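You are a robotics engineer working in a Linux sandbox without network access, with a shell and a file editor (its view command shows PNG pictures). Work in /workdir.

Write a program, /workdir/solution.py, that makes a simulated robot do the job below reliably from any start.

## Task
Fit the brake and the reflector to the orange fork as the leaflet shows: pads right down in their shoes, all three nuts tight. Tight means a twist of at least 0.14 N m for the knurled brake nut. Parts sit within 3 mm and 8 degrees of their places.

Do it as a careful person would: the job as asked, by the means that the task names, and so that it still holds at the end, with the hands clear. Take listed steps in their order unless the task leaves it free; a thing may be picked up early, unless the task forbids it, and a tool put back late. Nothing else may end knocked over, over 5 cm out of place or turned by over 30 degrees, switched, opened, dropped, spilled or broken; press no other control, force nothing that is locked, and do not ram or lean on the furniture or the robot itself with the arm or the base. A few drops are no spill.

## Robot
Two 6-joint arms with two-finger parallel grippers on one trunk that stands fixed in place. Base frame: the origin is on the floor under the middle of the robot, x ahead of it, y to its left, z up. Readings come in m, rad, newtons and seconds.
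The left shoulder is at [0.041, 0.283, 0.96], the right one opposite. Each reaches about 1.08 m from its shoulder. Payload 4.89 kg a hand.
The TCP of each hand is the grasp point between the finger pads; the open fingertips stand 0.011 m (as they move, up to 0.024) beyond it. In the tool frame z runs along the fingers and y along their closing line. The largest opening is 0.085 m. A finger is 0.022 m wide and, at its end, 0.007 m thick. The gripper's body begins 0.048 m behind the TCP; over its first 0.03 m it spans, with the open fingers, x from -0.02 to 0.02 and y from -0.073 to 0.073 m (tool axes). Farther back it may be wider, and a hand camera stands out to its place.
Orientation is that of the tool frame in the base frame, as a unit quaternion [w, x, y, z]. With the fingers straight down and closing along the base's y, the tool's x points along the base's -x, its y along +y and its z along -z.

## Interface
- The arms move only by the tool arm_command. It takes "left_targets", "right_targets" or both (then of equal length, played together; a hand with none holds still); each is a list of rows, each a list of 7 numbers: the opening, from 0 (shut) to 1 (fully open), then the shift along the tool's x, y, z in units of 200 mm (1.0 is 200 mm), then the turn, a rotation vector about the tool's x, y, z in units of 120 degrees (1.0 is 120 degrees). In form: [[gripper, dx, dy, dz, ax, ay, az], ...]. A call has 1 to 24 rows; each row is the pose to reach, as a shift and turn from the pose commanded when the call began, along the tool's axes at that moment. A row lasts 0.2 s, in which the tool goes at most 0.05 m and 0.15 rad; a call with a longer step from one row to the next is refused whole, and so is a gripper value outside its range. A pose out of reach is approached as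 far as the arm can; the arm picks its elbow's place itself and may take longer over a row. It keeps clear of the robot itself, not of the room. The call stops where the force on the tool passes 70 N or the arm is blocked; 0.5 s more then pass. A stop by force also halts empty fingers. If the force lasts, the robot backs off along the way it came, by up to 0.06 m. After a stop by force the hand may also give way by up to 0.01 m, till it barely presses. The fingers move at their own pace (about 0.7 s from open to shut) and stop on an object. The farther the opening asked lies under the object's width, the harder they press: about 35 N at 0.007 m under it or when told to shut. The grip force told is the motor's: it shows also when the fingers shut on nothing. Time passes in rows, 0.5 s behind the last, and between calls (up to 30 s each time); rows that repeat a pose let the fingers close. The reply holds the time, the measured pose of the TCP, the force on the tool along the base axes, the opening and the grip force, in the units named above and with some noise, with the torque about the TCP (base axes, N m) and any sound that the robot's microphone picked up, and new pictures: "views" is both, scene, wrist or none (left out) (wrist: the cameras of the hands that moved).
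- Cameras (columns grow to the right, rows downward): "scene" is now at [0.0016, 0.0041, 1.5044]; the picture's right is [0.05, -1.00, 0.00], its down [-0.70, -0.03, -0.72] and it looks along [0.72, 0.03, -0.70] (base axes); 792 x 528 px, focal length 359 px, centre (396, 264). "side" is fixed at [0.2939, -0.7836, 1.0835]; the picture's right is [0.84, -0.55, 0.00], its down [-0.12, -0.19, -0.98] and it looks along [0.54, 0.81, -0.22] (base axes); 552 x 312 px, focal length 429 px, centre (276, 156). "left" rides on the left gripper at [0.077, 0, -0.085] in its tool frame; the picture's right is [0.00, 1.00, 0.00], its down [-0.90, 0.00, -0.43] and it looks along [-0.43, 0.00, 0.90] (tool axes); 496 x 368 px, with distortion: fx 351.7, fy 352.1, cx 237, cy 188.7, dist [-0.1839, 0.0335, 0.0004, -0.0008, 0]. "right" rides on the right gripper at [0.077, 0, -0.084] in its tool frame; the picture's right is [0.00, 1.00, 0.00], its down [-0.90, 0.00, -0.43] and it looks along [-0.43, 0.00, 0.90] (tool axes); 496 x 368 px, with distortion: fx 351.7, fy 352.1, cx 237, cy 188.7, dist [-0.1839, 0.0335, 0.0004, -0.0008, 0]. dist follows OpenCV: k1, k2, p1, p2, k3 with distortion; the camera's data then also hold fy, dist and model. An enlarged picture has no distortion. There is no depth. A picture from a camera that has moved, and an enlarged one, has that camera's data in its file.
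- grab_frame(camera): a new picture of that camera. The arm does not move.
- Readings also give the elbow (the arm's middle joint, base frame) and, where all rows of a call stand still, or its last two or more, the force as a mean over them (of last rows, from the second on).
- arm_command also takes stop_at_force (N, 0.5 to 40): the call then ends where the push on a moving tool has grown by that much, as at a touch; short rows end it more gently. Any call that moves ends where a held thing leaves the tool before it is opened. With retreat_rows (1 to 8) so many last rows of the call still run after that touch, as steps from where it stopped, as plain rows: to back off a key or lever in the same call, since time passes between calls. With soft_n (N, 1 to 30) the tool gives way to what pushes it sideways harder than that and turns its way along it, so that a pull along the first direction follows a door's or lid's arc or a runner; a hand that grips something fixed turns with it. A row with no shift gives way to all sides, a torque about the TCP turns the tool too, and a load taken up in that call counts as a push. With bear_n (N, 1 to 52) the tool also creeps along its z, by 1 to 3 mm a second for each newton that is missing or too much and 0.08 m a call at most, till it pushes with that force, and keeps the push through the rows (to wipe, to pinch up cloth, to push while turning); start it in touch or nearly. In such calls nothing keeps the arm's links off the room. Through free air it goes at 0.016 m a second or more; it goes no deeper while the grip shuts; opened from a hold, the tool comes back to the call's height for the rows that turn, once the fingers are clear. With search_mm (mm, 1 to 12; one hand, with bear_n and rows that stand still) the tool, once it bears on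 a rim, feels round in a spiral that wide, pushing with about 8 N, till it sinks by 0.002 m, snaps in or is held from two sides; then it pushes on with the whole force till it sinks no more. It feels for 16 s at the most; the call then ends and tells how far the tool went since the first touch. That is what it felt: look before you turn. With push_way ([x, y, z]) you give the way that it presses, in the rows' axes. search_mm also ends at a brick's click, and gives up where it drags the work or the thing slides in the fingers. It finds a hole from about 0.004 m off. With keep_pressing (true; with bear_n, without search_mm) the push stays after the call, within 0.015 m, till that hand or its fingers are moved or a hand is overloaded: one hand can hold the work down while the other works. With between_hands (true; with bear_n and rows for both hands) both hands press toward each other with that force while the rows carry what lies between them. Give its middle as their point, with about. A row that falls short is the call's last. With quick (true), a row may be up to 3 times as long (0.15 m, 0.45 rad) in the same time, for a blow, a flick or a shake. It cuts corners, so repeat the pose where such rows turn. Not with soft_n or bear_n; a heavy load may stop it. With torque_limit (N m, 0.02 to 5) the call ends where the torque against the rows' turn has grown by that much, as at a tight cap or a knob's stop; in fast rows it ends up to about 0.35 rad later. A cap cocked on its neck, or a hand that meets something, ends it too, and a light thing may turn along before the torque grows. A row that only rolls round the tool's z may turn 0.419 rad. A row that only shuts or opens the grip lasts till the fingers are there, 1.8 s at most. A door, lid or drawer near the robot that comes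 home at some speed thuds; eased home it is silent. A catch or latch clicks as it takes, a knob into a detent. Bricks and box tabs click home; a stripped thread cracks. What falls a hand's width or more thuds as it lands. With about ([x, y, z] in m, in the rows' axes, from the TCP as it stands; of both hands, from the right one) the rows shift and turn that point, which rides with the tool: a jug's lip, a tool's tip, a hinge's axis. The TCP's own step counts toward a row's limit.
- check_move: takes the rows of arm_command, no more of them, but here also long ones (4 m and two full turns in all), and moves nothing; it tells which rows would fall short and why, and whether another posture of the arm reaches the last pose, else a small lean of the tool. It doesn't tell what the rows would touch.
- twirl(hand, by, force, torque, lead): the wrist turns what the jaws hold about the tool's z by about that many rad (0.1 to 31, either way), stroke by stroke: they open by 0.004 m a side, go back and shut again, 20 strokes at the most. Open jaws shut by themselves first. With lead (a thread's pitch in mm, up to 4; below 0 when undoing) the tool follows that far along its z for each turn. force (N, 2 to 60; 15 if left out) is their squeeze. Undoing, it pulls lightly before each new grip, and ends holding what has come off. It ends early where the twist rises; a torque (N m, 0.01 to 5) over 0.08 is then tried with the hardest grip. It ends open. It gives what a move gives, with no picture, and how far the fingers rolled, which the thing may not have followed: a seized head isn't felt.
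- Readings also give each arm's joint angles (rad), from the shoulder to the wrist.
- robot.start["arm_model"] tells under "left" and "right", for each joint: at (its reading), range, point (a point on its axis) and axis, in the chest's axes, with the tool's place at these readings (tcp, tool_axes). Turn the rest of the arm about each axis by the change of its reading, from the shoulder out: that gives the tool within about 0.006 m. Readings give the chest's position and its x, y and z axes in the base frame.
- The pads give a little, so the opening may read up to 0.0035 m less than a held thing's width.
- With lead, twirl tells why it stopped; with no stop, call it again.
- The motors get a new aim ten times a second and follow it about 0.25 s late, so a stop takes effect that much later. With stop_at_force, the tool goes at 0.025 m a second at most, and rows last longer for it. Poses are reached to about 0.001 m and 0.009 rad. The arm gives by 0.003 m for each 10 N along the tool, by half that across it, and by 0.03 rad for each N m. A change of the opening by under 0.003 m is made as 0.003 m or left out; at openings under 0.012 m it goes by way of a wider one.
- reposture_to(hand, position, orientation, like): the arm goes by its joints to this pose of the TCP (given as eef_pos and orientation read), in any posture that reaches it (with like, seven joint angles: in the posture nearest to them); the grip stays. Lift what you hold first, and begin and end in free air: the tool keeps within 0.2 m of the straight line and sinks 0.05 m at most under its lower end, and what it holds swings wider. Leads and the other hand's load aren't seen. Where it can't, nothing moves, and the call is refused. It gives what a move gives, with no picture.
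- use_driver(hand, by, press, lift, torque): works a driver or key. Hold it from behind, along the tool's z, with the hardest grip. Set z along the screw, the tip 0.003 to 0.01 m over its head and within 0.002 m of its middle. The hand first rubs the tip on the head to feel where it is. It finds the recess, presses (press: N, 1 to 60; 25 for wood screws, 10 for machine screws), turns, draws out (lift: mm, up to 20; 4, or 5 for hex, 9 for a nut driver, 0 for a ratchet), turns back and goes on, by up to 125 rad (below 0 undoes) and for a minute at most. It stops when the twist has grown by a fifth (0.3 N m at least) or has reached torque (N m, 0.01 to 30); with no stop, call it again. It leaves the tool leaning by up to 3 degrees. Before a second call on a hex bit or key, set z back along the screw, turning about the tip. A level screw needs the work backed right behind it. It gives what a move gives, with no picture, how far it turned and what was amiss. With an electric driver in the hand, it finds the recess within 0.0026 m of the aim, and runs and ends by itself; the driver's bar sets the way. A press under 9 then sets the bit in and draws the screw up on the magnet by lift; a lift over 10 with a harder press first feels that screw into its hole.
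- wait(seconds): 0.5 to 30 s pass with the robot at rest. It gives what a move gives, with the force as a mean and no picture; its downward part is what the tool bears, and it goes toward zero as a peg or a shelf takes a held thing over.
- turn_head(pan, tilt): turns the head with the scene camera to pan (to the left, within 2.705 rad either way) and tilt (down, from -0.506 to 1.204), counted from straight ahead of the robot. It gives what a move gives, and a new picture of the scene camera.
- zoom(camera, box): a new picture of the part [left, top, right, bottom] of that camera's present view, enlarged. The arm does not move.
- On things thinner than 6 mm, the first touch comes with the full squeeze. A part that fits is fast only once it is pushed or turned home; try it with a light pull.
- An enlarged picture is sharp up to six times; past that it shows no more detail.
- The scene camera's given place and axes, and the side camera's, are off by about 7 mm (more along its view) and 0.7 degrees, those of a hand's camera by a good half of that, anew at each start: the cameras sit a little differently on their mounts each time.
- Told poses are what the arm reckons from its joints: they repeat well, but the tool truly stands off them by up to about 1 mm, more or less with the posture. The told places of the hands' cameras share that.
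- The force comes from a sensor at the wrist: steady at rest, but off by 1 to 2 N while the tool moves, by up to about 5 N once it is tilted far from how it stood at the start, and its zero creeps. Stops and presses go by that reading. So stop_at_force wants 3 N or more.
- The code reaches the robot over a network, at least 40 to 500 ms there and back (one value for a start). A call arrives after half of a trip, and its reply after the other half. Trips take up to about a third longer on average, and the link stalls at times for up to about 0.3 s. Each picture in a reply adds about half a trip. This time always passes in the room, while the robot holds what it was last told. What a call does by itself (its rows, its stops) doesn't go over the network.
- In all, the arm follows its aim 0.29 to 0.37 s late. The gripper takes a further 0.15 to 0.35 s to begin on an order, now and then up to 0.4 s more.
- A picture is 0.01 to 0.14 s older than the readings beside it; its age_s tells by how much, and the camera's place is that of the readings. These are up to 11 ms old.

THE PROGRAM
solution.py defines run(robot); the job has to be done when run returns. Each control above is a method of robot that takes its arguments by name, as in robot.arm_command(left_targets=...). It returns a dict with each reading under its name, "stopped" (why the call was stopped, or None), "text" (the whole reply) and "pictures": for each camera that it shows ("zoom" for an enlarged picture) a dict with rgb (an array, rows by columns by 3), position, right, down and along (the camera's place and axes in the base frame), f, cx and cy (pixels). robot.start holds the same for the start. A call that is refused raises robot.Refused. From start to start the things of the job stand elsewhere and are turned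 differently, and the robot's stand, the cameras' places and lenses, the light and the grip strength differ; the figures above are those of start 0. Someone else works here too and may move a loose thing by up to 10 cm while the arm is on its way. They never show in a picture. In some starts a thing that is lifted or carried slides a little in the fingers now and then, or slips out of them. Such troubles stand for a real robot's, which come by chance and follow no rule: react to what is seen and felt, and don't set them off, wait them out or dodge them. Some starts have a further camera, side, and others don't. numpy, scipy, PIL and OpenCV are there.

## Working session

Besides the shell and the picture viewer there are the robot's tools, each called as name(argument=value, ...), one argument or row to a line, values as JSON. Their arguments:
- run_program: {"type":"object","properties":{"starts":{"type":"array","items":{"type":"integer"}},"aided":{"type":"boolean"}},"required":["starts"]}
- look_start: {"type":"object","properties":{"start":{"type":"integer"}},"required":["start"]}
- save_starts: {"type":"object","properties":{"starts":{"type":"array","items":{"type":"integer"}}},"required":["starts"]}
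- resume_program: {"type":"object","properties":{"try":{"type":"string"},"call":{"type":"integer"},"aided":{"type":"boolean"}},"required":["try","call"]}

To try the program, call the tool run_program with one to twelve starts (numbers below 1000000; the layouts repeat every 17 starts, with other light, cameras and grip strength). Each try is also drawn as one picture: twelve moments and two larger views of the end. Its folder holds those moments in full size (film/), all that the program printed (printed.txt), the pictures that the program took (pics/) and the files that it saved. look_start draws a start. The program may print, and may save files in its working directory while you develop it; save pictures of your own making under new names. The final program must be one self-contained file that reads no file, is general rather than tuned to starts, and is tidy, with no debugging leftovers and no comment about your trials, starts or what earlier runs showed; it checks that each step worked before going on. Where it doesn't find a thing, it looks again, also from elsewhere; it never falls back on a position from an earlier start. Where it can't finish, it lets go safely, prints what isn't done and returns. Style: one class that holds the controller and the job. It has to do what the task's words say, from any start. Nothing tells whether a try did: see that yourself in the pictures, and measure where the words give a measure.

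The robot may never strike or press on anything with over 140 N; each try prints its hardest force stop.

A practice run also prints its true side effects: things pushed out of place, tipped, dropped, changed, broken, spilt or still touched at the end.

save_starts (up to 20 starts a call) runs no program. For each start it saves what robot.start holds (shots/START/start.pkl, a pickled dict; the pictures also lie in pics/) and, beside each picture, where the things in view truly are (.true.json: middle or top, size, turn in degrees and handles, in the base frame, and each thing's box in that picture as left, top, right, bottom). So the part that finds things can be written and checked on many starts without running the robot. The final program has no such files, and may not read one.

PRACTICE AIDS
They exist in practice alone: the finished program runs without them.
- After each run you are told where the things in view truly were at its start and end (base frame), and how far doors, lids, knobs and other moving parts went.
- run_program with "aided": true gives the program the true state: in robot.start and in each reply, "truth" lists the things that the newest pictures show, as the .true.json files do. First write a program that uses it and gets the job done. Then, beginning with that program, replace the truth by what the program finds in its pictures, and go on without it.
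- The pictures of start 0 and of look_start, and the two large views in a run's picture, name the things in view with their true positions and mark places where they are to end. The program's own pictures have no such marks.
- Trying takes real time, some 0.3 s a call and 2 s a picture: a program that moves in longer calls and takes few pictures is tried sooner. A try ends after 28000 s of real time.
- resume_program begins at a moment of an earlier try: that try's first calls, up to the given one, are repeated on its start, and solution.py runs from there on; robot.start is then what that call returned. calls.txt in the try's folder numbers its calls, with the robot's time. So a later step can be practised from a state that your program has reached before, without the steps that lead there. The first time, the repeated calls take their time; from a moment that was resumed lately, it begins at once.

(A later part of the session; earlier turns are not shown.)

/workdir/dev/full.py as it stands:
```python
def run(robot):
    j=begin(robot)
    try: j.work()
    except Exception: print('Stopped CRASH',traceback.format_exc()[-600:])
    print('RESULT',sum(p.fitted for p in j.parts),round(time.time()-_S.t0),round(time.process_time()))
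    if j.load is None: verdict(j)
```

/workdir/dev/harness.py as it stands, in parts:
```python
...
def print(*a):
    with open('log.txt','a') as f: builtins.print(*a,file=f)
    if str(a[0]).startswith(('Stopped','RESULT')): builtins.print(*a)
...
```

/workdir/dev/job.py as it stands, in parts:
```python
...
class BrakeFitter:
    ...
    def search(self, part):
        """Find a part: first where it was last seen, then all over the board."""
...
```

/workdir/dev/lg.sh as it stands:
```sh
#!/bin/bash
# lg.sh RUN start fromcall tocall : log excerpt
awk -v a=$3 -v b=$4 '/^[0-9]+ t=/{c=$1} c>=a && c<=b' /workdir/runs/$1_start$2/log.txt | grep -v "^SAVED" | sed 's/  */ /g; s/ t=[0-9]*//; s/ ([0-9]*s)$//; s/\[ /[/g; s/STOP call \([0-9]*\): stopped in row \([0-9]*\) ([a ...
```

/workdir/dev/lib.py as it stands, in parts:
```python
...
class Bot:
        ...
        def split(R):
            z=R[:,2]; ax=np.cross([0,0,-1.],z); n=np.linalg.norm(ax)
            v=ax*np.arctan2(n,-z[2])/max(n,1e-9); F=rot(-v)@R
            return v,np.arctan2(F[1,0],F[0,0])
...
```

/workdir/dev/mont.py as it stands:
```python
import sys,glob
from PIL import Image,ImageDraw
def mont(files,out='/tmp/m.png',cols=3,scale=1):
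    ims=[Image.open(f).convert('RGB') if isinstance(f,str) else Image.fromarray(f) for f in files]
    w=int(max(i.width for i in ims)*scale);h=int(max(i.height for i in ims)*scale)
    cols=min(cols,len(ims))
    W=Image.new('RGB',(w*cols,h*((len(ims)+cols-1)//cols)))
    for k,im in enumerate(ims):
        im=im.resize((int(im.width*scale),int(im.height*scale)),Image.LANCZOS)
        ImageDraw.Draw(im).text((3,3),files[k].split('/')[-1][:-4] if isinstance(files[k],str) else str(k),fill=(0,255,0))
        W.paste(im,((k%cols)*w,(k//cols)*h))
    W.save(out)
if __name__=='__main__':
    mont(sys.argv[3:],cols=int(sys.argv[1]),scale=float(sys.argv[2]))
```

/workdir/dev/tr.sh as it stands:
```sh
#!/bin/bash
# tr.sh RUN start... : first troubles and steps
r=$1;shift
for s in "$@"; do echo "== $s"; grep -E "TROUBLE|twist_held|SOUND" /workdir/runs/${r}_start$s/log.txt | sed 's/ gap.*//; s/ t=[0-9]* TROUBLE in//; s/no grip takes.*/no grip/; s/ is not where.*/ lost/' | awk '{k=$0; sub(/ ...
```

```bash
cd /workdir && cat > dev/heights.py <<'E'
import re,sys,glob
for f in sorted(glob.glob(f'/workdir/runs/{sys.argv[1]}_start*/log.txt'),key=lambda f:int(re.search(r'start(\d+)',f)[1])):
    out=[];name='';hand=''
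    for l in open(f):
        m=re.search(r'route (.*?): cost \S+ (\w)\w+ \S+ seat (\w)',l)
        if m: name=m[1][:4];hand=m[2];seat=m[3];n=0
        if 'bear_down' in l: n+=1
        m=re.search(r'insert : (\w).* h (\S+)',l)
        if m: last=f'{name}{"*" if seat in "rp" else ""}/{hand} {m[2]}{"" if m[1]=="T" else "F"}{"b"*n}';out.append(last);n=0
        m=re.search(r'check_seat q=(\S+) \[\s*(\S+)\s+(\S+)\s+(\S+)',l)
        if m and out and '(' not in out[-1]: out[-1]+=f'({m[4]})'
    print(re.search(r'start(\d+)',f)[1],' '.join(out))
E
python3 dev/heights.py 024; dev/lg.sh 024 2 300 345; dev/lg.sh 024 2 400 412;  dev/lg.sh 024 7 300 312
```

```text
0 clam*/l -1.7b(-2.8) clam/l -0.4(-0.2) crad*/l -2.1b(-1.5) crad/l -0.3(-0.7) pad/r -0.1b(0.4) pad/r -0.6b(0.8) wash/r 9.4(0.7) wash/r 9.4(0.6) slee/r 1.8(0.6) slee/r 2.1(0.6) boos/l 1.1b(2.) nut/l 3.9(4.3) nut/l 5.4(5.1) refl/r -0.1(-1.6) nut/r 7.4b
1 clam/r 3.7Fbb clam/r 0.0(-0.5) crad/l 1.2(-0.2) pad/l -2.6(-0.1) pad/l 41.2Fb pad/l 3.5Fbbb pad/l 38.9Fb pad/l -2.5bbb(0.7) wash/l 9.1(0.6) wash/l 9.0(-0.)
2 clam/l -0.4(-1.) crad*/l -2.2(-1.4) crad/l 0.3(0.1) pad/l -2.6(0.4) pad/l -1.9b(0.8) wash/l 9.0(0.8) wash/l 8.6(0.6) slee/l 1.8(0.9) slee/l 1.4bb(0.3) boos/l 16.2Fb boos/l 14.7Fb boos/l 12.4Fb boos/l 13.4Fb boos/l 13.5Fb boos/l 13.5Fb boos/l 12.9Fb boos/l 13.0Fb boos/l 13.1Fb boos/l 2.7b(1.9) nut/l 4.9
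3 
4 clam/l -0.8(-0.5) crad/l -0.4(-0.6) pad/l -0.7(1.3) pad/l -0.6b(0.7) wash/l 8.5(0.4)
5 clam/r -0.6(-0.5) crad*/l -2.1b(-1.9) crad/l -0.3(-1.1) pad/l 0.1b(1.1) pad/r -0.2b(0.7) wash/r 8.6(0.9) wash/r 8.9(0.7) slee/r 1.7(0.6) slee/r 1.8(0.2) boos/l 2.7bb(2.6)
6 clam/r -0.3(-0.3) crad/l 1.7b(0.5) crad/l 0.0b(0.3) pad/l -0.4b(1.4)
7 clam/l 0.1(-1.4) crad/l 0.4(-0.5) pad/l 0.3b(0.5) pad/l -1.3(0.7) wash/l 9.1(-1.) wash/l 8.5(0.7) slee/l 2.6(0.3) slee/l 1.8(0.2) boos/l 8.0Fb boos/l 12.3Fb boos/l 12.9Fb boos/l 13.1Fb boos/l 0.4b(1.3) nut/l 4.9(5.7) nut/l 5.7(6.1) refl/r 1.5b(-0.1) nut/r 5.8(5.6)
10 clam/r 4.6Fbbb clam/r 0.2(-0.8)
11 clam/r 3.8Fbbb clam/r 0.6(-0.5)
12 clam/r 0.1(-1.) crad/l 1.5(0.4) pad/l 0.9b(0.8) pad/r -0.0b(0.9) wash/r 9.0(0.5) wash/r 9.1(0.7) slee/r 1.6(0.4) slee/r 2.4(0.9) boos/l 3.1Fb boos/l 1.9(2.)
16 clam*/r -2.6(-3.3) clam/l -0.3(-1.6) crad*/l -2.4(-0.9) crad/l 1.0(0.)
300 slide : False gap 13.6 F [-0.6 0.6 0.9] h 1.3
 fit094 measure_load q=0.54 [-0.1 0.1 -0.1 0 0.1 0 ]
 fit095 measure_load q=0.54 [-0.1 0.1 -0.1 0 0.2 -0.1]
 fit096 measure_load q=0.54 [-0.2 0 0 0 0.3 -0.4]
301 insert : True gap 13.6 F [-0.6 0.6 0.9] h 1.4
303 let_go : gap 19.6 F [-0.3 0.7 -0.1]
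 fit097 measure_base q=0.65 [0.1 -0.2 0.2 0 0 0 ]
 fit098 check_seat q=0.81 [0. -0.2 0.3 0.1 -0.1 0 ]
307 check_seat sleeve: gap 70.8 F [-0.2 0.4 0.9]
307 put_on sleeve: gap 70.8 F [-0.2 0.4 0.9]
307 route booster: cost 1.23 left w18.5 seat fork [lean 33 az 60 camz 0.5 spare 155][lean 33 az 60 camz 0.5 spare 45]
 fit099 take q=0.76 [0.2 -0.1 0.3 -0.2 0.2 -0.1]
313 take booster: gap 18.0 F [-0.8 1.9 3.3]
 fit100 measure_load q=0.27 [-1.1 0.5 -1.1 -0.3 -0.7 -0.1]
 fit101 measure_load q=0.46 [-1. 0.6 -0.7 -0.6 -8.6 2.3]
 fit102 measure_load q=0.44 [-0.8 0.6 -0.9 -0.4 -8.7 2.4]
319 TROUBLE in line_up: the booster can't be made out in the fingers
 fit103 find_kit q=0.48 [-26.8 3.6 -0.5 0 0. 0.4]
 fit104 find_kit q=0.53 [0.3 -0.9 -0.2 0 0 0.4]
328 find_kit : gap 18.0 F [0. 0.1 -3.6]
334 let_go : gap 24.8 F [-0.4 1.7 1.5]
334 recover : gap 24.8 F [-0.4 1.7 1.5]
334 route booster: cost 1.18 left w18.5 seat fork [lean 32 az 60 camz 0.5 spare 156][lean 33 az 60 camz 0.5 spare 45]
 fit105 take q=0.43 [-4. -6.6 0.5 0 0.6 4.4]
 STOP 339 r9 force
339 TROUBLE in take: the fingers met something beside the booster
 fit106 find_kit q=0.50 [-7.8 3. -0.1 0 0 0.1]
 fit107 find_kit q=0.55 [0.1 0.2 -0.3 0 0 0 ]
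404 bear_down : False gap 18.4 F [0.3 0.9 5.2]
404 insert : False gap 18.4 F [0.3 0.9 5.2] h 12.4
405 slide : False gap 18.4 F [1.8 -1.3 -2.5] h 17.7
 fit121 measure_load q=0.30 [-1.9 0 -0.7 0.3 -2.8 -0.5]
 fit122 measure_load q=0.59 [1.1 0 -0.4 -0.1 -9.5 -2.5]
 fit123 measure_load q=0.60 [1.5 -0.1 -0.8 -0.1 -9.6 -2.8]
 fit124 measure_base q=0.45 [-0.2 1.4 1.4 0 0 0. ]
410 TROUBLE in line_up: the booster has slid too far in the fingers
 fit125 find_kit q=0.52 [-28.1 1.8 0 0 0 0.6]
 fit126 find_kit q=0.53 [-0.2 0.3 0 0. 0 -0.1]
300 check_seat sleeve: gap 70.8 F [0.1 -0.9 0.6]
300 put_on sleeve: gap 70.8 F [0.1 -0.9 0.6]
300 route booster: cost 1.23 left w18.5 seat fork [lean 33 az 60 camz 0.5 spare 203][lean 33 az 60 camz 0.5 spare 62]
 fit097 take q=0.74 [-0.3 -0.2 -0.2 -0.2 0.1 0 ]
306 take booster: gap 17.9 F [0.1 1.3 2.4]
 fit098 measure_load q=0.26 [-1.6 0.4 -0.5 0.4 -1. 0.1]
 fit099 measure_load q=0.37 [-1.7 0.6 -0.1 -0.5 -7.7 2.7]
 fit100 measure_load q=0.38 [-0.2 0.7 -2.2 -0.5 -7.4 4.4]
312 TROUBLE in line_up: the booster can't be made out in the fingers
 fit101 find_kit q=0.52 [-7. -0.7 -0.6 0 0. -0.3]
 fit102 find_kit q=0.58 [-0.1 0 -0.2 0 0 -0.1]
```

```bash
cd /workdir && python3 dev/mont.py 3 1 runs/024_start2/f099_take.jpg runs/024_start2/f101_measure_load.jpg runs/024_start2/f123_measure_load.jpg runs/024_start7/f099_measure_load.jpg runs/024_start5/f088_measure_load.jpg runs/024_start5/f090_check_seat.jpg; dev/lg.sh 024 2 345 400 | grep -v "STOP\|fit10[89]" | head -50
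```

```text
349 find_kit : gap 84.8 F [-0.3 0 -3.5]
349 recover : gap 84.8 F [-0.3 0 -3.5]
349 route booster: cost 1.48 left w18.5 seat fork [lean 41 az -102 camz 0.6 spare 35][lean 40 az -105 camz 0.6 spare 33]
355 take booster: gap 18.8 F [1.1 -0.7 -1.2]
 fit110 measure_load q=0.52 [1.3 0.3 -0.5 0.1 -2.5 0.2]
 fit111 measure_load q=0.55 [2.6 0.2 -0.6 0.5 -2.3 -1.1]
 fit112 measure_base q=0.54 [-0.3 -0.2 -0.5 0 0. 0 ]
363 line_up : gap 18.8 F [0.3 -1.9 2.1]
364 slide : True gap 18.8 F [0.5 -1.4 -0.5] h 16.1
371 bear_down : False gap 18.8 F [-1.3 -1.5 10.7]
371 insert : False gap 18.8 F [-1.3 -1.5 10.7] h 16.2
372 slide : False gap 18.8 F [0.5 -1.4 1.2] h 16.2
 fit113 measure_load q=0.27 [-2.3 0 0 -0.1 -1.9 -0.5]
 fit114 measure_load q=0.57 [-0.9 -0.1 3.3 -0.5 -11.1 -2.3]
 fit115 measure_load q=0.55 [-0.6 -0.2 3.9 -0.2 -11.5 -2.5]
 fit116 measure_base q=0.56 [-0.1 -0.2 -0.3 0 0 0 ]
379 line_up : gap 18.4 F [0.6 -1.5 0.6]
380 slide : True gap 18.4 F [1.6 -1.4 0 ] h 14.7
387 bear_down : False gap 18.4 F [-0.6 -1.3 9.3]
387 insert : False gap 18.4 F [-0.6 -1.3 9.3] h 14.7
388 slide : False gap 18.4 F [1.2 -0.8 -2. ] h 15.8
 fit117 measure_load q=0.26 [-3. -0.4 -0.9 0 -2. -0.6]
 fit118 measure_load q=0.53 [-2. -0.5 0.9 -0.6 -9.7 -1.9]
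 fit119 measure_load q=0.53 [-1.1 -0.6 1.6 0.1 -10.2 -2.6]
 fit120 measure_base q=0.54 [0. -0.2 0 0. 0 0 ]
396 line_up : gap 18.4 F [1. -0.6 -2.2]
397 slide : True gap 18.4 F [1.3 -0.6 -2.5] h 13.9
```

View /tmp/m.png

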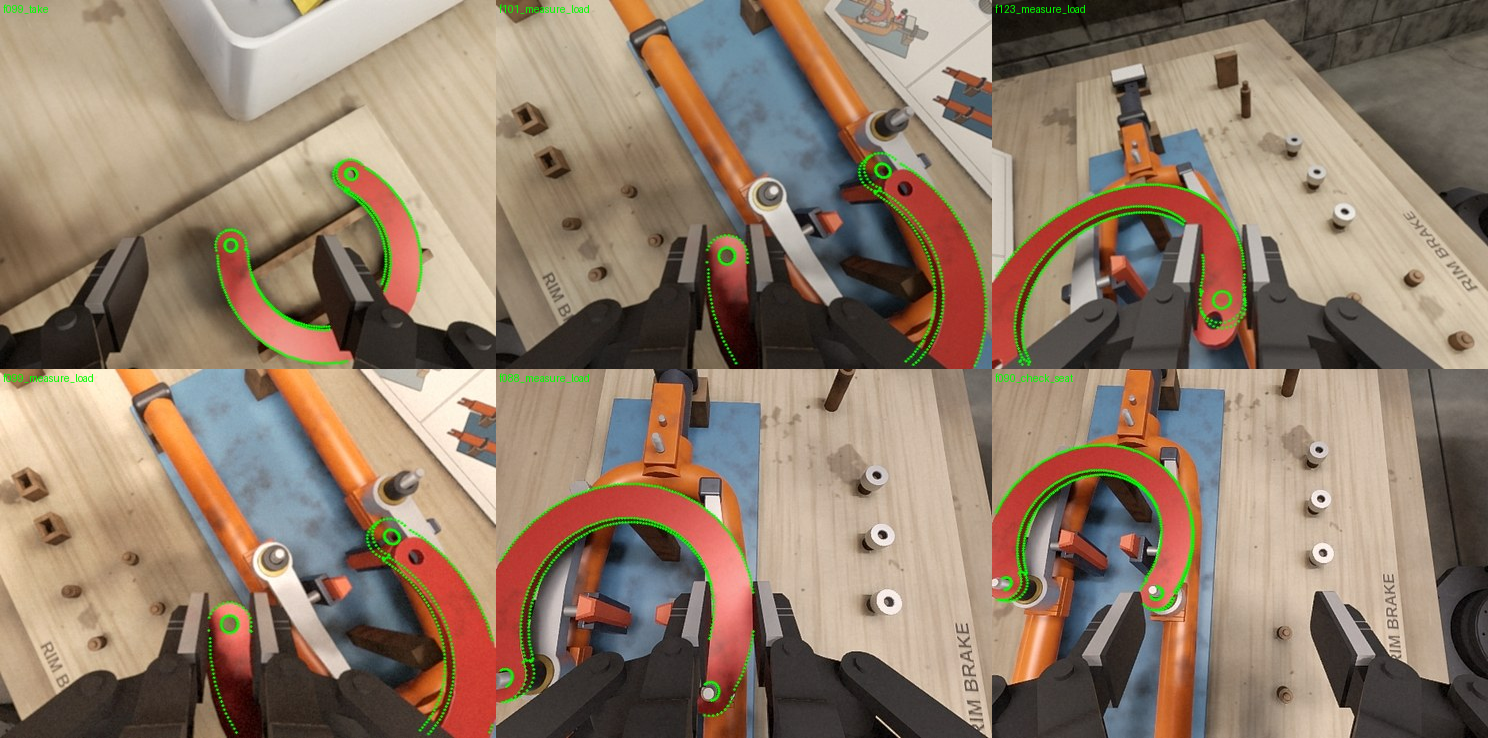

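```bash
cd /workdir && dev/lg.sh 024 1 150 330 | grep -v "STOP\|take \|put_on\|let_go" | awk '/measure_load/{ml=$0;next} {if(ml!=""){print ml;ml=""} print}' | cut -c1-130 | head -75
```

```text
 fit041 measure_base q=0.65 [0.4 -0.7 0.2 0 0 1.5]
 fit042 check_seat q=0.54 [-0.9 0.3 -0.1 0.7 -0.9 -0.3]
 fit043 check_seat q=0.50 [-0.9 0.4 -3.6 0.7 -0.9 -0.2]
 fit044 check_seat q=0.45 [-0.8 0.5 -4.2 -0.3 -0.7 -0.3]
 fit045 check_seat q=0.40 [-0.8 -0.4 -5.8 1. -0.7 -0.7]
 fit046 check_seat q=0.24 [-0.8 -1.6 -2.4 1.3 -0.6 -1.2]
 fit047 check_seat q=0.25 [-0.3 -2. -3.6 1.4 -0.2 -0.5]
 fit048 check_seat q=0.24 [1. 3.2 -1.2 -2.2 0.6 0.5]
 fit049 check_seat q=0.27 [-0.6 -3.3 -3.2 1.9 -0.4 -0.4]
 fit050 check_seat q=0.19 [1.8 2.9 -1.7 -2.6 2.1 1. ]
 fit051 check_seat q=0.24 [2.4 2.6 0.3 -0.6 1.5 0 ]
 fit052 check_seat q=0.18 [2.4 1.1 -0.3 1.1 0.9 0 ]
 fit053 check_seat q=0.13 [2.4 1.1 -0.9 0.3 1.6 0 ]
 fit054 check_seat q=0.22 [0.7 0.1 1.7 1.1 2.7 0.2]
154 check_seat pad: gap 70.0 F [0.9 -0.2 0.4]
154 true_up clamp arm: gap 70.0 F [0.9 -0.2 0.4]
154 route pad: cost 0.84 left w7.9 seat cradle arm [lean 10 az -90 camz 0.2 spare 244][lean 8 az -97 camz 0.1 spare 31]
 fit058 measure_load q=0.62 [-3.8 -0.4 5. -0.1 0.7 0.3]
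 fit059 measure_base q=0.77 [-0.1 0 0.5 0 0. -0.1]
170 line_up : gap 7.6 F [0.5 0.3 0.1]
171 slide : True gap 7.6 F [0.5 0 1.2] h 42.1
179 bear_down : False gap 7.6 F [-0.2 1.1 10.8]
179 insert : False gap 7.6 F [-0.2 1.1 10.8] h 41.2
180 slide : False gap 7.6 F [0.1 -0.1 -0.5] h 51.2
 fit062 measure_load q=0.65 [-3.4 0.1 4.4 -0.4 1.4 -0.5]
 fit063 measure_base q=0.77 [-0.4 -0.6 0.2 0 0. -1.1]
188 line_up : gap 7.6 F [0.6 0.2 0.3]
189 slide : True gap 7.6 F [-0.1 0.3 0.1] h 39.5
193 bear_down : True gap 7.6 F [0.2 1.2 0.9]
194 slide : True gap 7.6 F [-0.3 1.3 0 ] h 22.7
197 bear_down : True gap 7.6 F [-0.7 1.1 2.3]
198 slide : True gap 7.6 F [0.1 1.1 0.6] h 13.7
210 bear_down : False gap 7.6 F [-0.2 1.4 4.1]
210 insert : False gap 7.6 F [-0.2 1.4 4.1] h 3.5
211 slide : False gap 7.6 F [0.1 -0.2 -0.1] h 54.4
 fit066 measure_load q=0.67 [0.6 0 -1.4 -0.1 -1. -1.1]
 fit067 measure_base q=0.72 [-1. -0.5 3.5 0 0 -0.9]
223 line_up : gap 7.6 F [0.1 0.1 0.6]
224 slide : True gap 7.6 F [0.1 -0.2 1.4] h 41.7
236 bear_down : False gap 7.6 F [-0.1 0.2 12. ]
236 insert : False gap 7.6 F [-0.1 0.2 12. ] h 38.9
237 slide : False gap 7.6 F [0.1 -0.5 -0.2] h 49.9
 fit070 measure_load q=0.66 [-0.2 -0.1 0 0.1 0.2 -1.1]
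 fit071 measure_base q=0.72 [-0.5 -0.3 -1.1 0 0. -1.2]
244 line_up : gap 7.6 F [-0.2 0 0.4]
246 slide : True gap 7.6 F [0. 1.4 0.2] h 26.6
249 bear_down : True gap 7.6 F [0. 2.1 1.7]
250 slide : True gap 7.6 F [0.2 1. 0.2] h 13.6
253 bear_down : True gap 7.6 F [-0.4 1.3 1.2]
254 slide : True gap 7.6 F [0.5 1.3 -0.6] h 0.1
257 bear_down : True gap 7.6 F [0.2 1. 0.7]
258 slide : False gap 7.6 F [0.2 0.8 0.5] h -2.8
 fit074 measure_load q=0.58 [0.7 -0.1 -1.4 -0.1 -1. -0.3]
259 insert : True gap 7.6 F [0.2 0.8 0.5] h -2.5
 fit075 measure_base q=0.69 [-0.4 -0.5 -1.5 0 0. -1.6]
 fit076 check_seat q=0.56 [-0.2 -0.5 0.7 0 0.2 0.3]
 fit077 check_seat q=0.57 [-0.2 -0.4 -3. 0 0.2 0.4]
 fit078 check_seat q=0.57 [-0.5 -0.3 -3.5 1.4 -1.1 0.3]
 fit079 check_seat q=0.56 [-0.6 -0.2 -7.3 1.4 -1.1 0.3]
 fit080 check_seat q=0.43 [-0.9 -0.6 -6.6 0.9 -2.3 0.7]
 fit081 check_seat q=0.32 [-0.5 -2.2 -7.4 0.9 -1.9 -0.4]
 fit082 check_seat q=0.32 [-2.8 -1.3 -4.2 0.9 -2.6 -0.5]
 fit083 check_seat q=0.25 [1.9 -2.3 -5. 0.6 0.8 0.2]
 fit084 check_seat q=0.20 [-2.2 -1.3 -2.3 0.2 -1.9 -1.3]
 fit085 check_seat q=0.21 [-0.9 -2.1 0.4 0.9 -1.3 -1. ]
 fit086 check_seat q=0.22 [-1.2 -1.8 -2.5 1.1 -0.9 -0.5]
 fit087 check_seat q=0.19 [-0.1 -0.8 1.3 0.2 1.9 1.3]
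 fit088 check_seat q=0.22 [1.1 0.1 3.6 0.7 2.8 0.6]
265 check_seat pad: gap 70.4 F [0.1 -0.1 0.1]
265 route cradle arm: cost 0.52 left w23 seat fork [lean 38 az -96 camz 0.6 spare 101][lean 40 az -90 camz 0.6 spare 121]
 fit090 measure_base q=0.51 [0.7 -0.3 -0.9 0 0. 0 ]
 fit091 check_seat q=0.61 [-1. 0.2 2.5 2.2 0.6 -1.1]
279 check_seat cradle arm: gap 70.0 F [0.4 0.2 0.1]
279 true_up cradle arm: gap 70.0 F [0.4 0.2 0.1]
279 route washer: cost 0.77 left w18 seat fork [lean 18 az 135 camz 0.3 spare 144][lean 17 az -68 camz 0.3 spare 36]
```

```bash
cd /workdir && dev/lg.sh 024 6 178 225 | grep -v "find_kit" | tail -22; echo; dev/lg.sh 024 16 160 203| grep -v "find_kit" | tail -24; echo; dev/lg.sh 024 4 206 220 | tail -6; ls runs/024_start6/*.jpg runs/024_start16/*.jpg | grep -E "measure_load|take|spot" | tr '\n' ' ' | sed 's/runs.024_//g'
```

```text
178 true_up clamp arm: gap 70.5 F [1.1 -0.8 -0.5]
178 route pad: cost 1.28 left w7.9 seat cradle arm [lean 47 az -90 camz 0.7 spare 225][lean 45 az -90 camz 0.7 spare 43]
 fit041 take q=0.73 [-0.4 0 0.1 0 0 -0.2]
187 take pad: gap 7.5 F [-0.4 0.1 2.2]
 fit042 measure_load q=0.66 [-0.1 -0.6 -0.1 0 0. 0 ]
 fit043 measure_load q=0.67 [-0.2 -0.6 0 0. 0.1 0.2]
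 fit044 measure_load q=0.66 [-0.2 -0.5 0.1 0 0.2 0.8]
 fit045 measure_base q=0.79 [0.1 -0.4 -0.7 0 0 -0.1]
193 TROUBLE in line_up: the pad has slid too far in the fingers
204 let_go : gap 14.1 F [0. 0.1 1.7]
204 recover : gap 14.1 F [0. 0.1 1.7]
204 route pad: cost 1.46 left w7.9 seat cradle arm [lean 33 az -90 camz 0.5 spare 217][lean 30 az -90 camz 0.5 spare 25]
 fit048 take q=0.43 [-0.7 -3.5 0 0.1 0 0 ]
210 take pad: gap 0.0 F [-0.1 0.4 2.1]
219 recover : gap 85.2 F [-0.2 -0.4 1.9]
 fit051 search q=0.21 [0.7 7.8 0.3 -2.5 -0.6 0.3]
 fit052 spot q=0.52 [-1.3 -0.8 2.7 0.1 -0.9 -6.6]
 fit053 spot q=0.72 [7.1 -1.7 -0.4 -1. -1.5 0.9]
 fit054 spot q=0.74 [1.5 2. 3.4 0 -0.4 -0.2]
225 spot pad: True gap 85.2 F [-0.8 0.2 1.5]
225 search pad: gap 85.2 F [-0.8 0.2 1.5]
225 TROUBLE in route: no grip takes the pad to its place

166 take pad: gap 7.7 F [-1. -1. -0.2]
 fit052 measure_load q=0.33 [0.4 0.1 0.3 0 -0.2 0 ]
 fit053 measure_load q=0.42 [0.8 0.5 0.3 0 -0.7 -0.2]
 fit054 measure_load q=0.45 [0.9 0.5 0.2 0 -0.8 -0.6]
173 TROUBLE in line_up: the pad can't be made out in the fingers
 STOP 184 r9 force
186 let_go : gap 13.7 F [-1.2 -1.1 -0.6]
186 recover : gap 13.7 F [-1.2 -1.1 -0.6]
186 route pad: cost 1.80 left w7.9 seat clamp arm [lean 32 az 91 camz 0.5 spare 185][lean 30 az -90 camz 0.5 spare 14]
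 fit057 take q=0.38 [-0.7 2.2 0 -0.3 0 0.3]
188 TROUBLE in take: the pad is not where it should be
197 recover : gap 84.7 F [2.2 -2.5 1.9]
 fit060 search q=0.25 [1.3 1. -1.7 1.1 2.3 -0.8]
 fit061 spot q=0.39 [2.3 1.6 -2.9 1.5 0.4 -3. ]
 fit062 spot q=0.33 [2.1 2.4 -0.4 1.9 1.7 -2.5]
 fit063 spot q=0.42 [0.5 4.5 -1.4 -6.1 -1. -3.4]
203 spot pad: True gap 84.7 F [2. -1.5 0.8]
203 search pad: gap 84.7 F [2. -1.5 0.8]
203 TROUBLE in route: no grip takes the pad to its place

212 take washer: gap 17.6 F [-0.6 0.7 0.2]
 fit057 measure_load q=0.79 [-0.2 -0.4 -0.1 0 0 0. ]
 fit058 measure_base q=0.71 [-0.2 -0.1 1.4 0 0. 0 ]
220 TROUBLE in line_up: the washer has slid too far in the fingers
 fit059 find_kit q=0.55 [-9.7 1.8 -1.4 0 0 1.1]
 fit060 find_kit q=0.60 [0.2 -0.1 -0.1 0 0. 0.2]
start16/f003_spot.jpg start16/f004_spot.jpg start16/f005_spot.jpg start16/f006_spot.jpg start16/f007_spot.jpg start16/f008_spot.jpg start16/f009_take.jpg start16/f010_measure_load.jpg start16/f011_measure_load.jpg start16/f012_measure_load.jpg start16/f014_measure_load.jpg start16/f015_measure_load.jpg start16/f016_measure_load.jpg start16/f019_take.jpg start16/f020_measure_load.jpg start16/f021_measure_load.jpg start16/f022_measure_load.jpg start16/f024_measure_load.jpg start16/f025_measure_load.jpg start16/f026_measure_load.jpg start16/f029_take.jpg start16/f030_measure_load.jpg start16/f031_measure_load.jpg start16/f032_measure_load.jpg start16/f034_measure_load.jpg start16/f035_measure_load.jpg start16/f036_measure_load.jpg start16/f041_take.jpg start16/f042_measure_load.jpg start16/f043_measure_load.jpg start16/f044_measure_load.jpg start16/f046_measure_load.jpg start16/f047_measure_load.jpg start16/f048_measure_load.jpg start16/f051_take.jpg start16/f052_measure_load.jpg start16/f053_measure_load.jpg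 start16/f054_measure_load.jpg start16/f057_take.jpg start16/f061_spot.jpg start16/f062_spot.jpg start16/f063_spot.jpg start6/f003_spot.jpg start6/f004_spot.jpg start6/f005_spot.jpg start6/f006_spot.jpg start6/f007_spot.jpg start6/f008_spot.jpg start6/f009_take.jpg start6/f010_measure_load.jpg start6/f011_measure_load.jpg start6/f012_measure_load.jpg start6/f014_measure_load.jpg start6/f017_take.jpg start6/f018_measure_load.jpg start6/f020_measure_load.jpg start6/f021_measure_load.jpg start6/f022_measure_load.jpg start6/f025_take.jpg start6/f026_measure_load.jpg start6/f028_measure_load.jpg start6/f031_take.jpg start6/f032_measure_load.jpg start6/f033_measure_load.jpg start6/f034_measure_load.jpg start6/f036_measure_load.jpg start6/f037_measure_load.jpg start6/f038_measure_load.jpg start6/f041_take.jpg start6/f042_measure_load.jpg start6/f043_measure_load.jpg start6/f044_measure_load.jpg start6/f048_take.jpg start6/f052_spot.jpg start6/f053_spot.jpg start6/f054_spot.jpg 
```

```bash
cd /workdir && dev/lg.sh 024 16 150 166 | grep route; python3 dev/mont.py 4 0.75 runs/024_start16/f051_take.jpg runs/024_start16/f054_measure_load.jpg runs/024_start16/f057_take.jpg runs/024_start6/f048_take.jpg runs/024_start3/f003_spot.jpg runs/024_start10/f006_spot.jpg runs/024_start11/f006_spot.jpg runs/024_start1/f091_check_seat.jpg; dev/lg.sh 024 3 0 60 | grep -v find_kit | head -20; ls runs/024_start3/pics | head -30 | tr '\n' ' '
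```

```text
158 route pad: cost 1.78 left w7.9 seat clamp arm [lean 33 az 90 camz 0.5 spare 189][lean 30 az -90 camz 0.5 spare 14]
19 calibrate : gap 85.3 F [0.2 -0.2 -0.3]
36 calibrate : gap 85.3 F [-1. -0.8 -1.1]
 fit003 spot q=0.20 [8.4 0.9 1.1 4.8 -1.4 -3.2]
 fit004 spot q=0.11 [1.2 -4.4 3.3 4.4 1.2 -0.5]
 fit005 spot q=0.13 [2.1 0.3 2.8 -14.6 4.3 -4. ]
42 spot clamp arm: False gap 85.3 F [-0.9 0 -1. ]
 fit006 spot q=0.61 [5.8 -6.1 -0.7 4.3 -1.6 7.9]
 fit007 spot q=0.19 [-1.3 -0.8 1. 0.8 3. -0.3]
 fit008 spot q=0.27 [-0.2 1.8 -0.3 7.1 0 2.3]
42 spot cradle arm: True gap 85.3 F [-0.9 0 -1. ]
42 survey : gap 85.3 F [-0.9 0 -1. ]
 fit009 search q=0.10 [-3.4 7. -1.8 0 2. 0.7]
 fit010 spot q=0.18 [0.9 5. -1.2 -10.2 -5.4 -0.2]
 fit011 spot q=0.17 [-5.8 0.2 2.1 0.7 0.6 0.9]
 fit012 spot q=0.12 [0 -2.9 -1.6 4.3 -2.9 0.4]
49 spot clamp arm: False gap 85.3 F [-0.3 -0.2 -0.3]
 fit013 search q=0.07 [1.7 2. -1. -0.2 -0.1 5.8]
 fit014 spot q=0.16 [3. 1.7 3.4 -13.6 -0.9 -0.3]
 fit015 spot q=0.18 [-0.2 -3.3 -1. -1.5 -0.8 0.5]
 fit016 spot q=0.11 [1.8 -0.8 2.6 -14.3 -3.9 -1. ]
000_left.json 000_left.png 000_right.json 000_right.png 000_scene.json 000_scene.png 000_side.json 000_side.png 004_scene.json 004_scene.png 006_zoom.json 006_zoom.png 008_zoom.json 008_zoom.png 011_zoom.json 011_zoom.png 013_zoom.json 013_zoom.png 015_zoom.json 015_zoom.png 018_zoom.json 018_zoom.png 020_zoom.json 020_zoom.png 022_zoom.json 022_zoom.png 027_zoom.json 027_zoom.png 029_zoom.json 029_zoom.png 
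```

View /tmp/m.png

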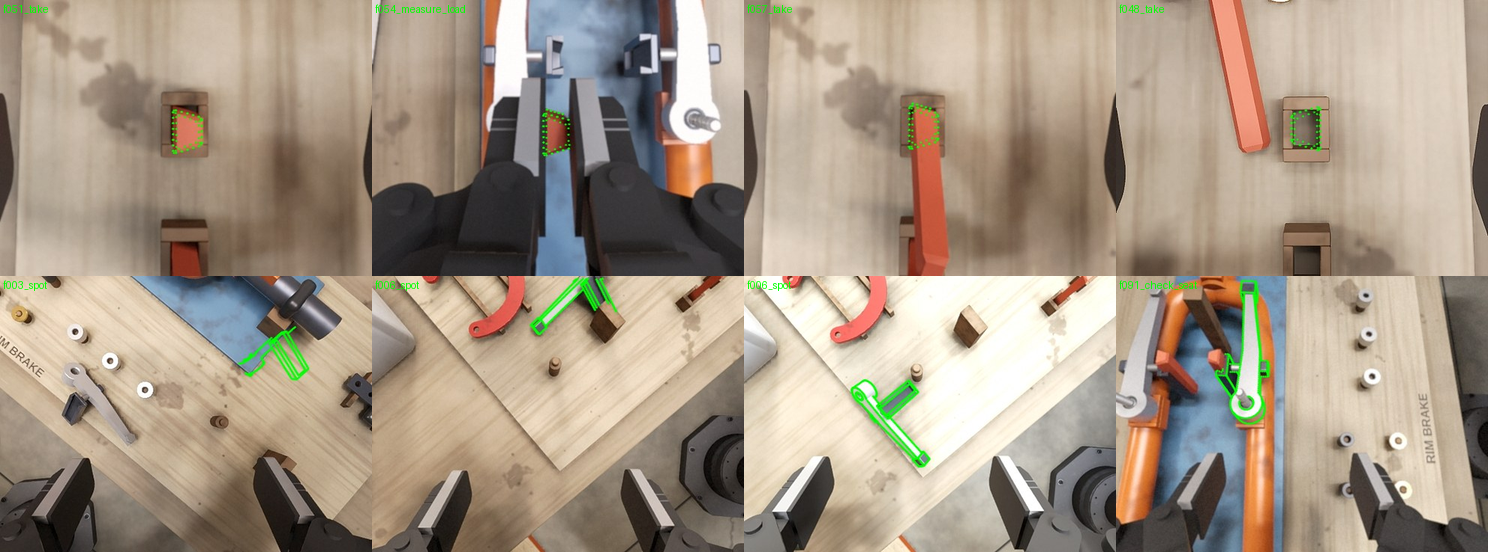

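```bash
cd /workdir
cat > dev/slides.py <<'E'
import re,sys,glob,numpy as np
for f in sorted(glob.glob(f'/workdir/runs/{sys.argv[1]}_start*/log.txt'),key=lambda f:int(re.search(r'start(\d+)',f)[1])):
    out=[];name='';best=None
    for l in open(f):
        m=re.search(r'route (.*?): cost',l)
        if m: name=m[1][:5]
        m=re.search(r'measure_load q=(\S+) \[(.*)\]',l)
        if m:
            c=(float(m[1]),np.array(m[2].split(),float))
            if best is None or c[0]>best[0]+.04: best=c
        elif best is not None:
            if name!='boost' and (np.linalg.norm(best[1][:3])>1.8 or np.linalg.norm(best[1][3:])>2.5 or best[0]<.5): out.append(f'{name} {best[0]} {best[1].tolist()}'.replace(', ',' '))
            best=None
    print(re.search(r'start(\d+)',f)[1],'; '.join(out)[:420])
E
python3 dev/slides.py 024; ls runs/024_start{4,10,11,12}/state*; sed -n 1,12p runs/024_start4/calls.txt | head -3
```

```text
0 pad 0.44 [-0.0 0.0 0.1 -0.0 0.1 0.0]
1 clamp 0.64 [-1.7 -0.5 3.1 0.1 8.8 -0.2]; cradl 0.34 [-0.3 -0.1 0.3 -0.1 -0.4 -0.1]; pad 0.47 [0.0 -0.0 0.1 0.0 -0.1 -0.0]; pad 0.62 [-3.8 -0.4 5.0 -0.1 0.7 0.3]
2 pad 0.58 [-2.1 -0.5 2.7 -0.0 0.7 -0.2]; pad 0.47 [0.1 0.2 0.1 -0.0 -0.5 -0.0]; pad 0.59 [-1.8 -0.4 2.0 0.0 -4.1 0.5]; washe 0.75 [-0.6 -0.2 -0.2 -0.0 3.9 0.9]; sleev 0.61 [-2.2 -0.4 3.1 -0.0 1.4 1.6]
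3 
4 pad 0.6 [-2.2 -0.6 1.7 0.1 0.6 0.1]; pad 0.46 [-0.1 0.2 -0.1 0.0 -0.2 -0.0]; pad 0.46 [0.9 0.4 -0.7 -0.0 -3.0 -1.3]
5 
6 
7 pad 0.49 [-1.6 -0.4 -0.8 -0.0 0.5 -0.3]; pad 0.6 [-2.2 -0.7 3.0 -1.0 0.2 -0.5]
10 clamp 0.63 [-1.9 -0.6 3.8 0.0 10.5 -0.2]; clamp 0.68 [-0.0 0.0 -2.0 0.4 1.3 -0.3]
11 clamp 0.64 [-1.5 -0.1 3.8 -0.1 10.0 -0.2]; clamp 0.68 [0.8 -0.0 -3.4 0.5 -1.4 -0.5]
12 clamp 0.68 [0.1 -0.1 0.3 -0.2 -0.7 3.8]; cradl 0.7 [0.4 -0.4 0.1 1.9 0.1 -1.9]; pad 0.49 [-0.1 0.1 -0.1 0.0 0.1 -0.0]
16 pad 0.42 [0.8 0.5 0.3 0.0 -0.7 -0.2]
runs/024_start10/state110.pkl
runs/024_start11/state106.pkl
runs/024_start12/state136.pkl
runs/024_start12/state173.pkl
runs/024_start12/state204.pkl
runs/024_start12/state228.pkl
runs/024_start12/state255.pkl
runs/024_start12/state284.pkl
runs/024_start12/state326.pkl
runs/024_start12/state68.pkl
runs/024_start12/state97.pkl
runs/024_start4/state100.pkl
runs/024_start4/state130.pkl
runs/024_start4/state179.pkl
runs/024_start4/state204.pkl
runs/024_start4/state72.pkl
1 4.8 s arm_command
2 9.4 s arm_command
3 10.7 s turn_head
```

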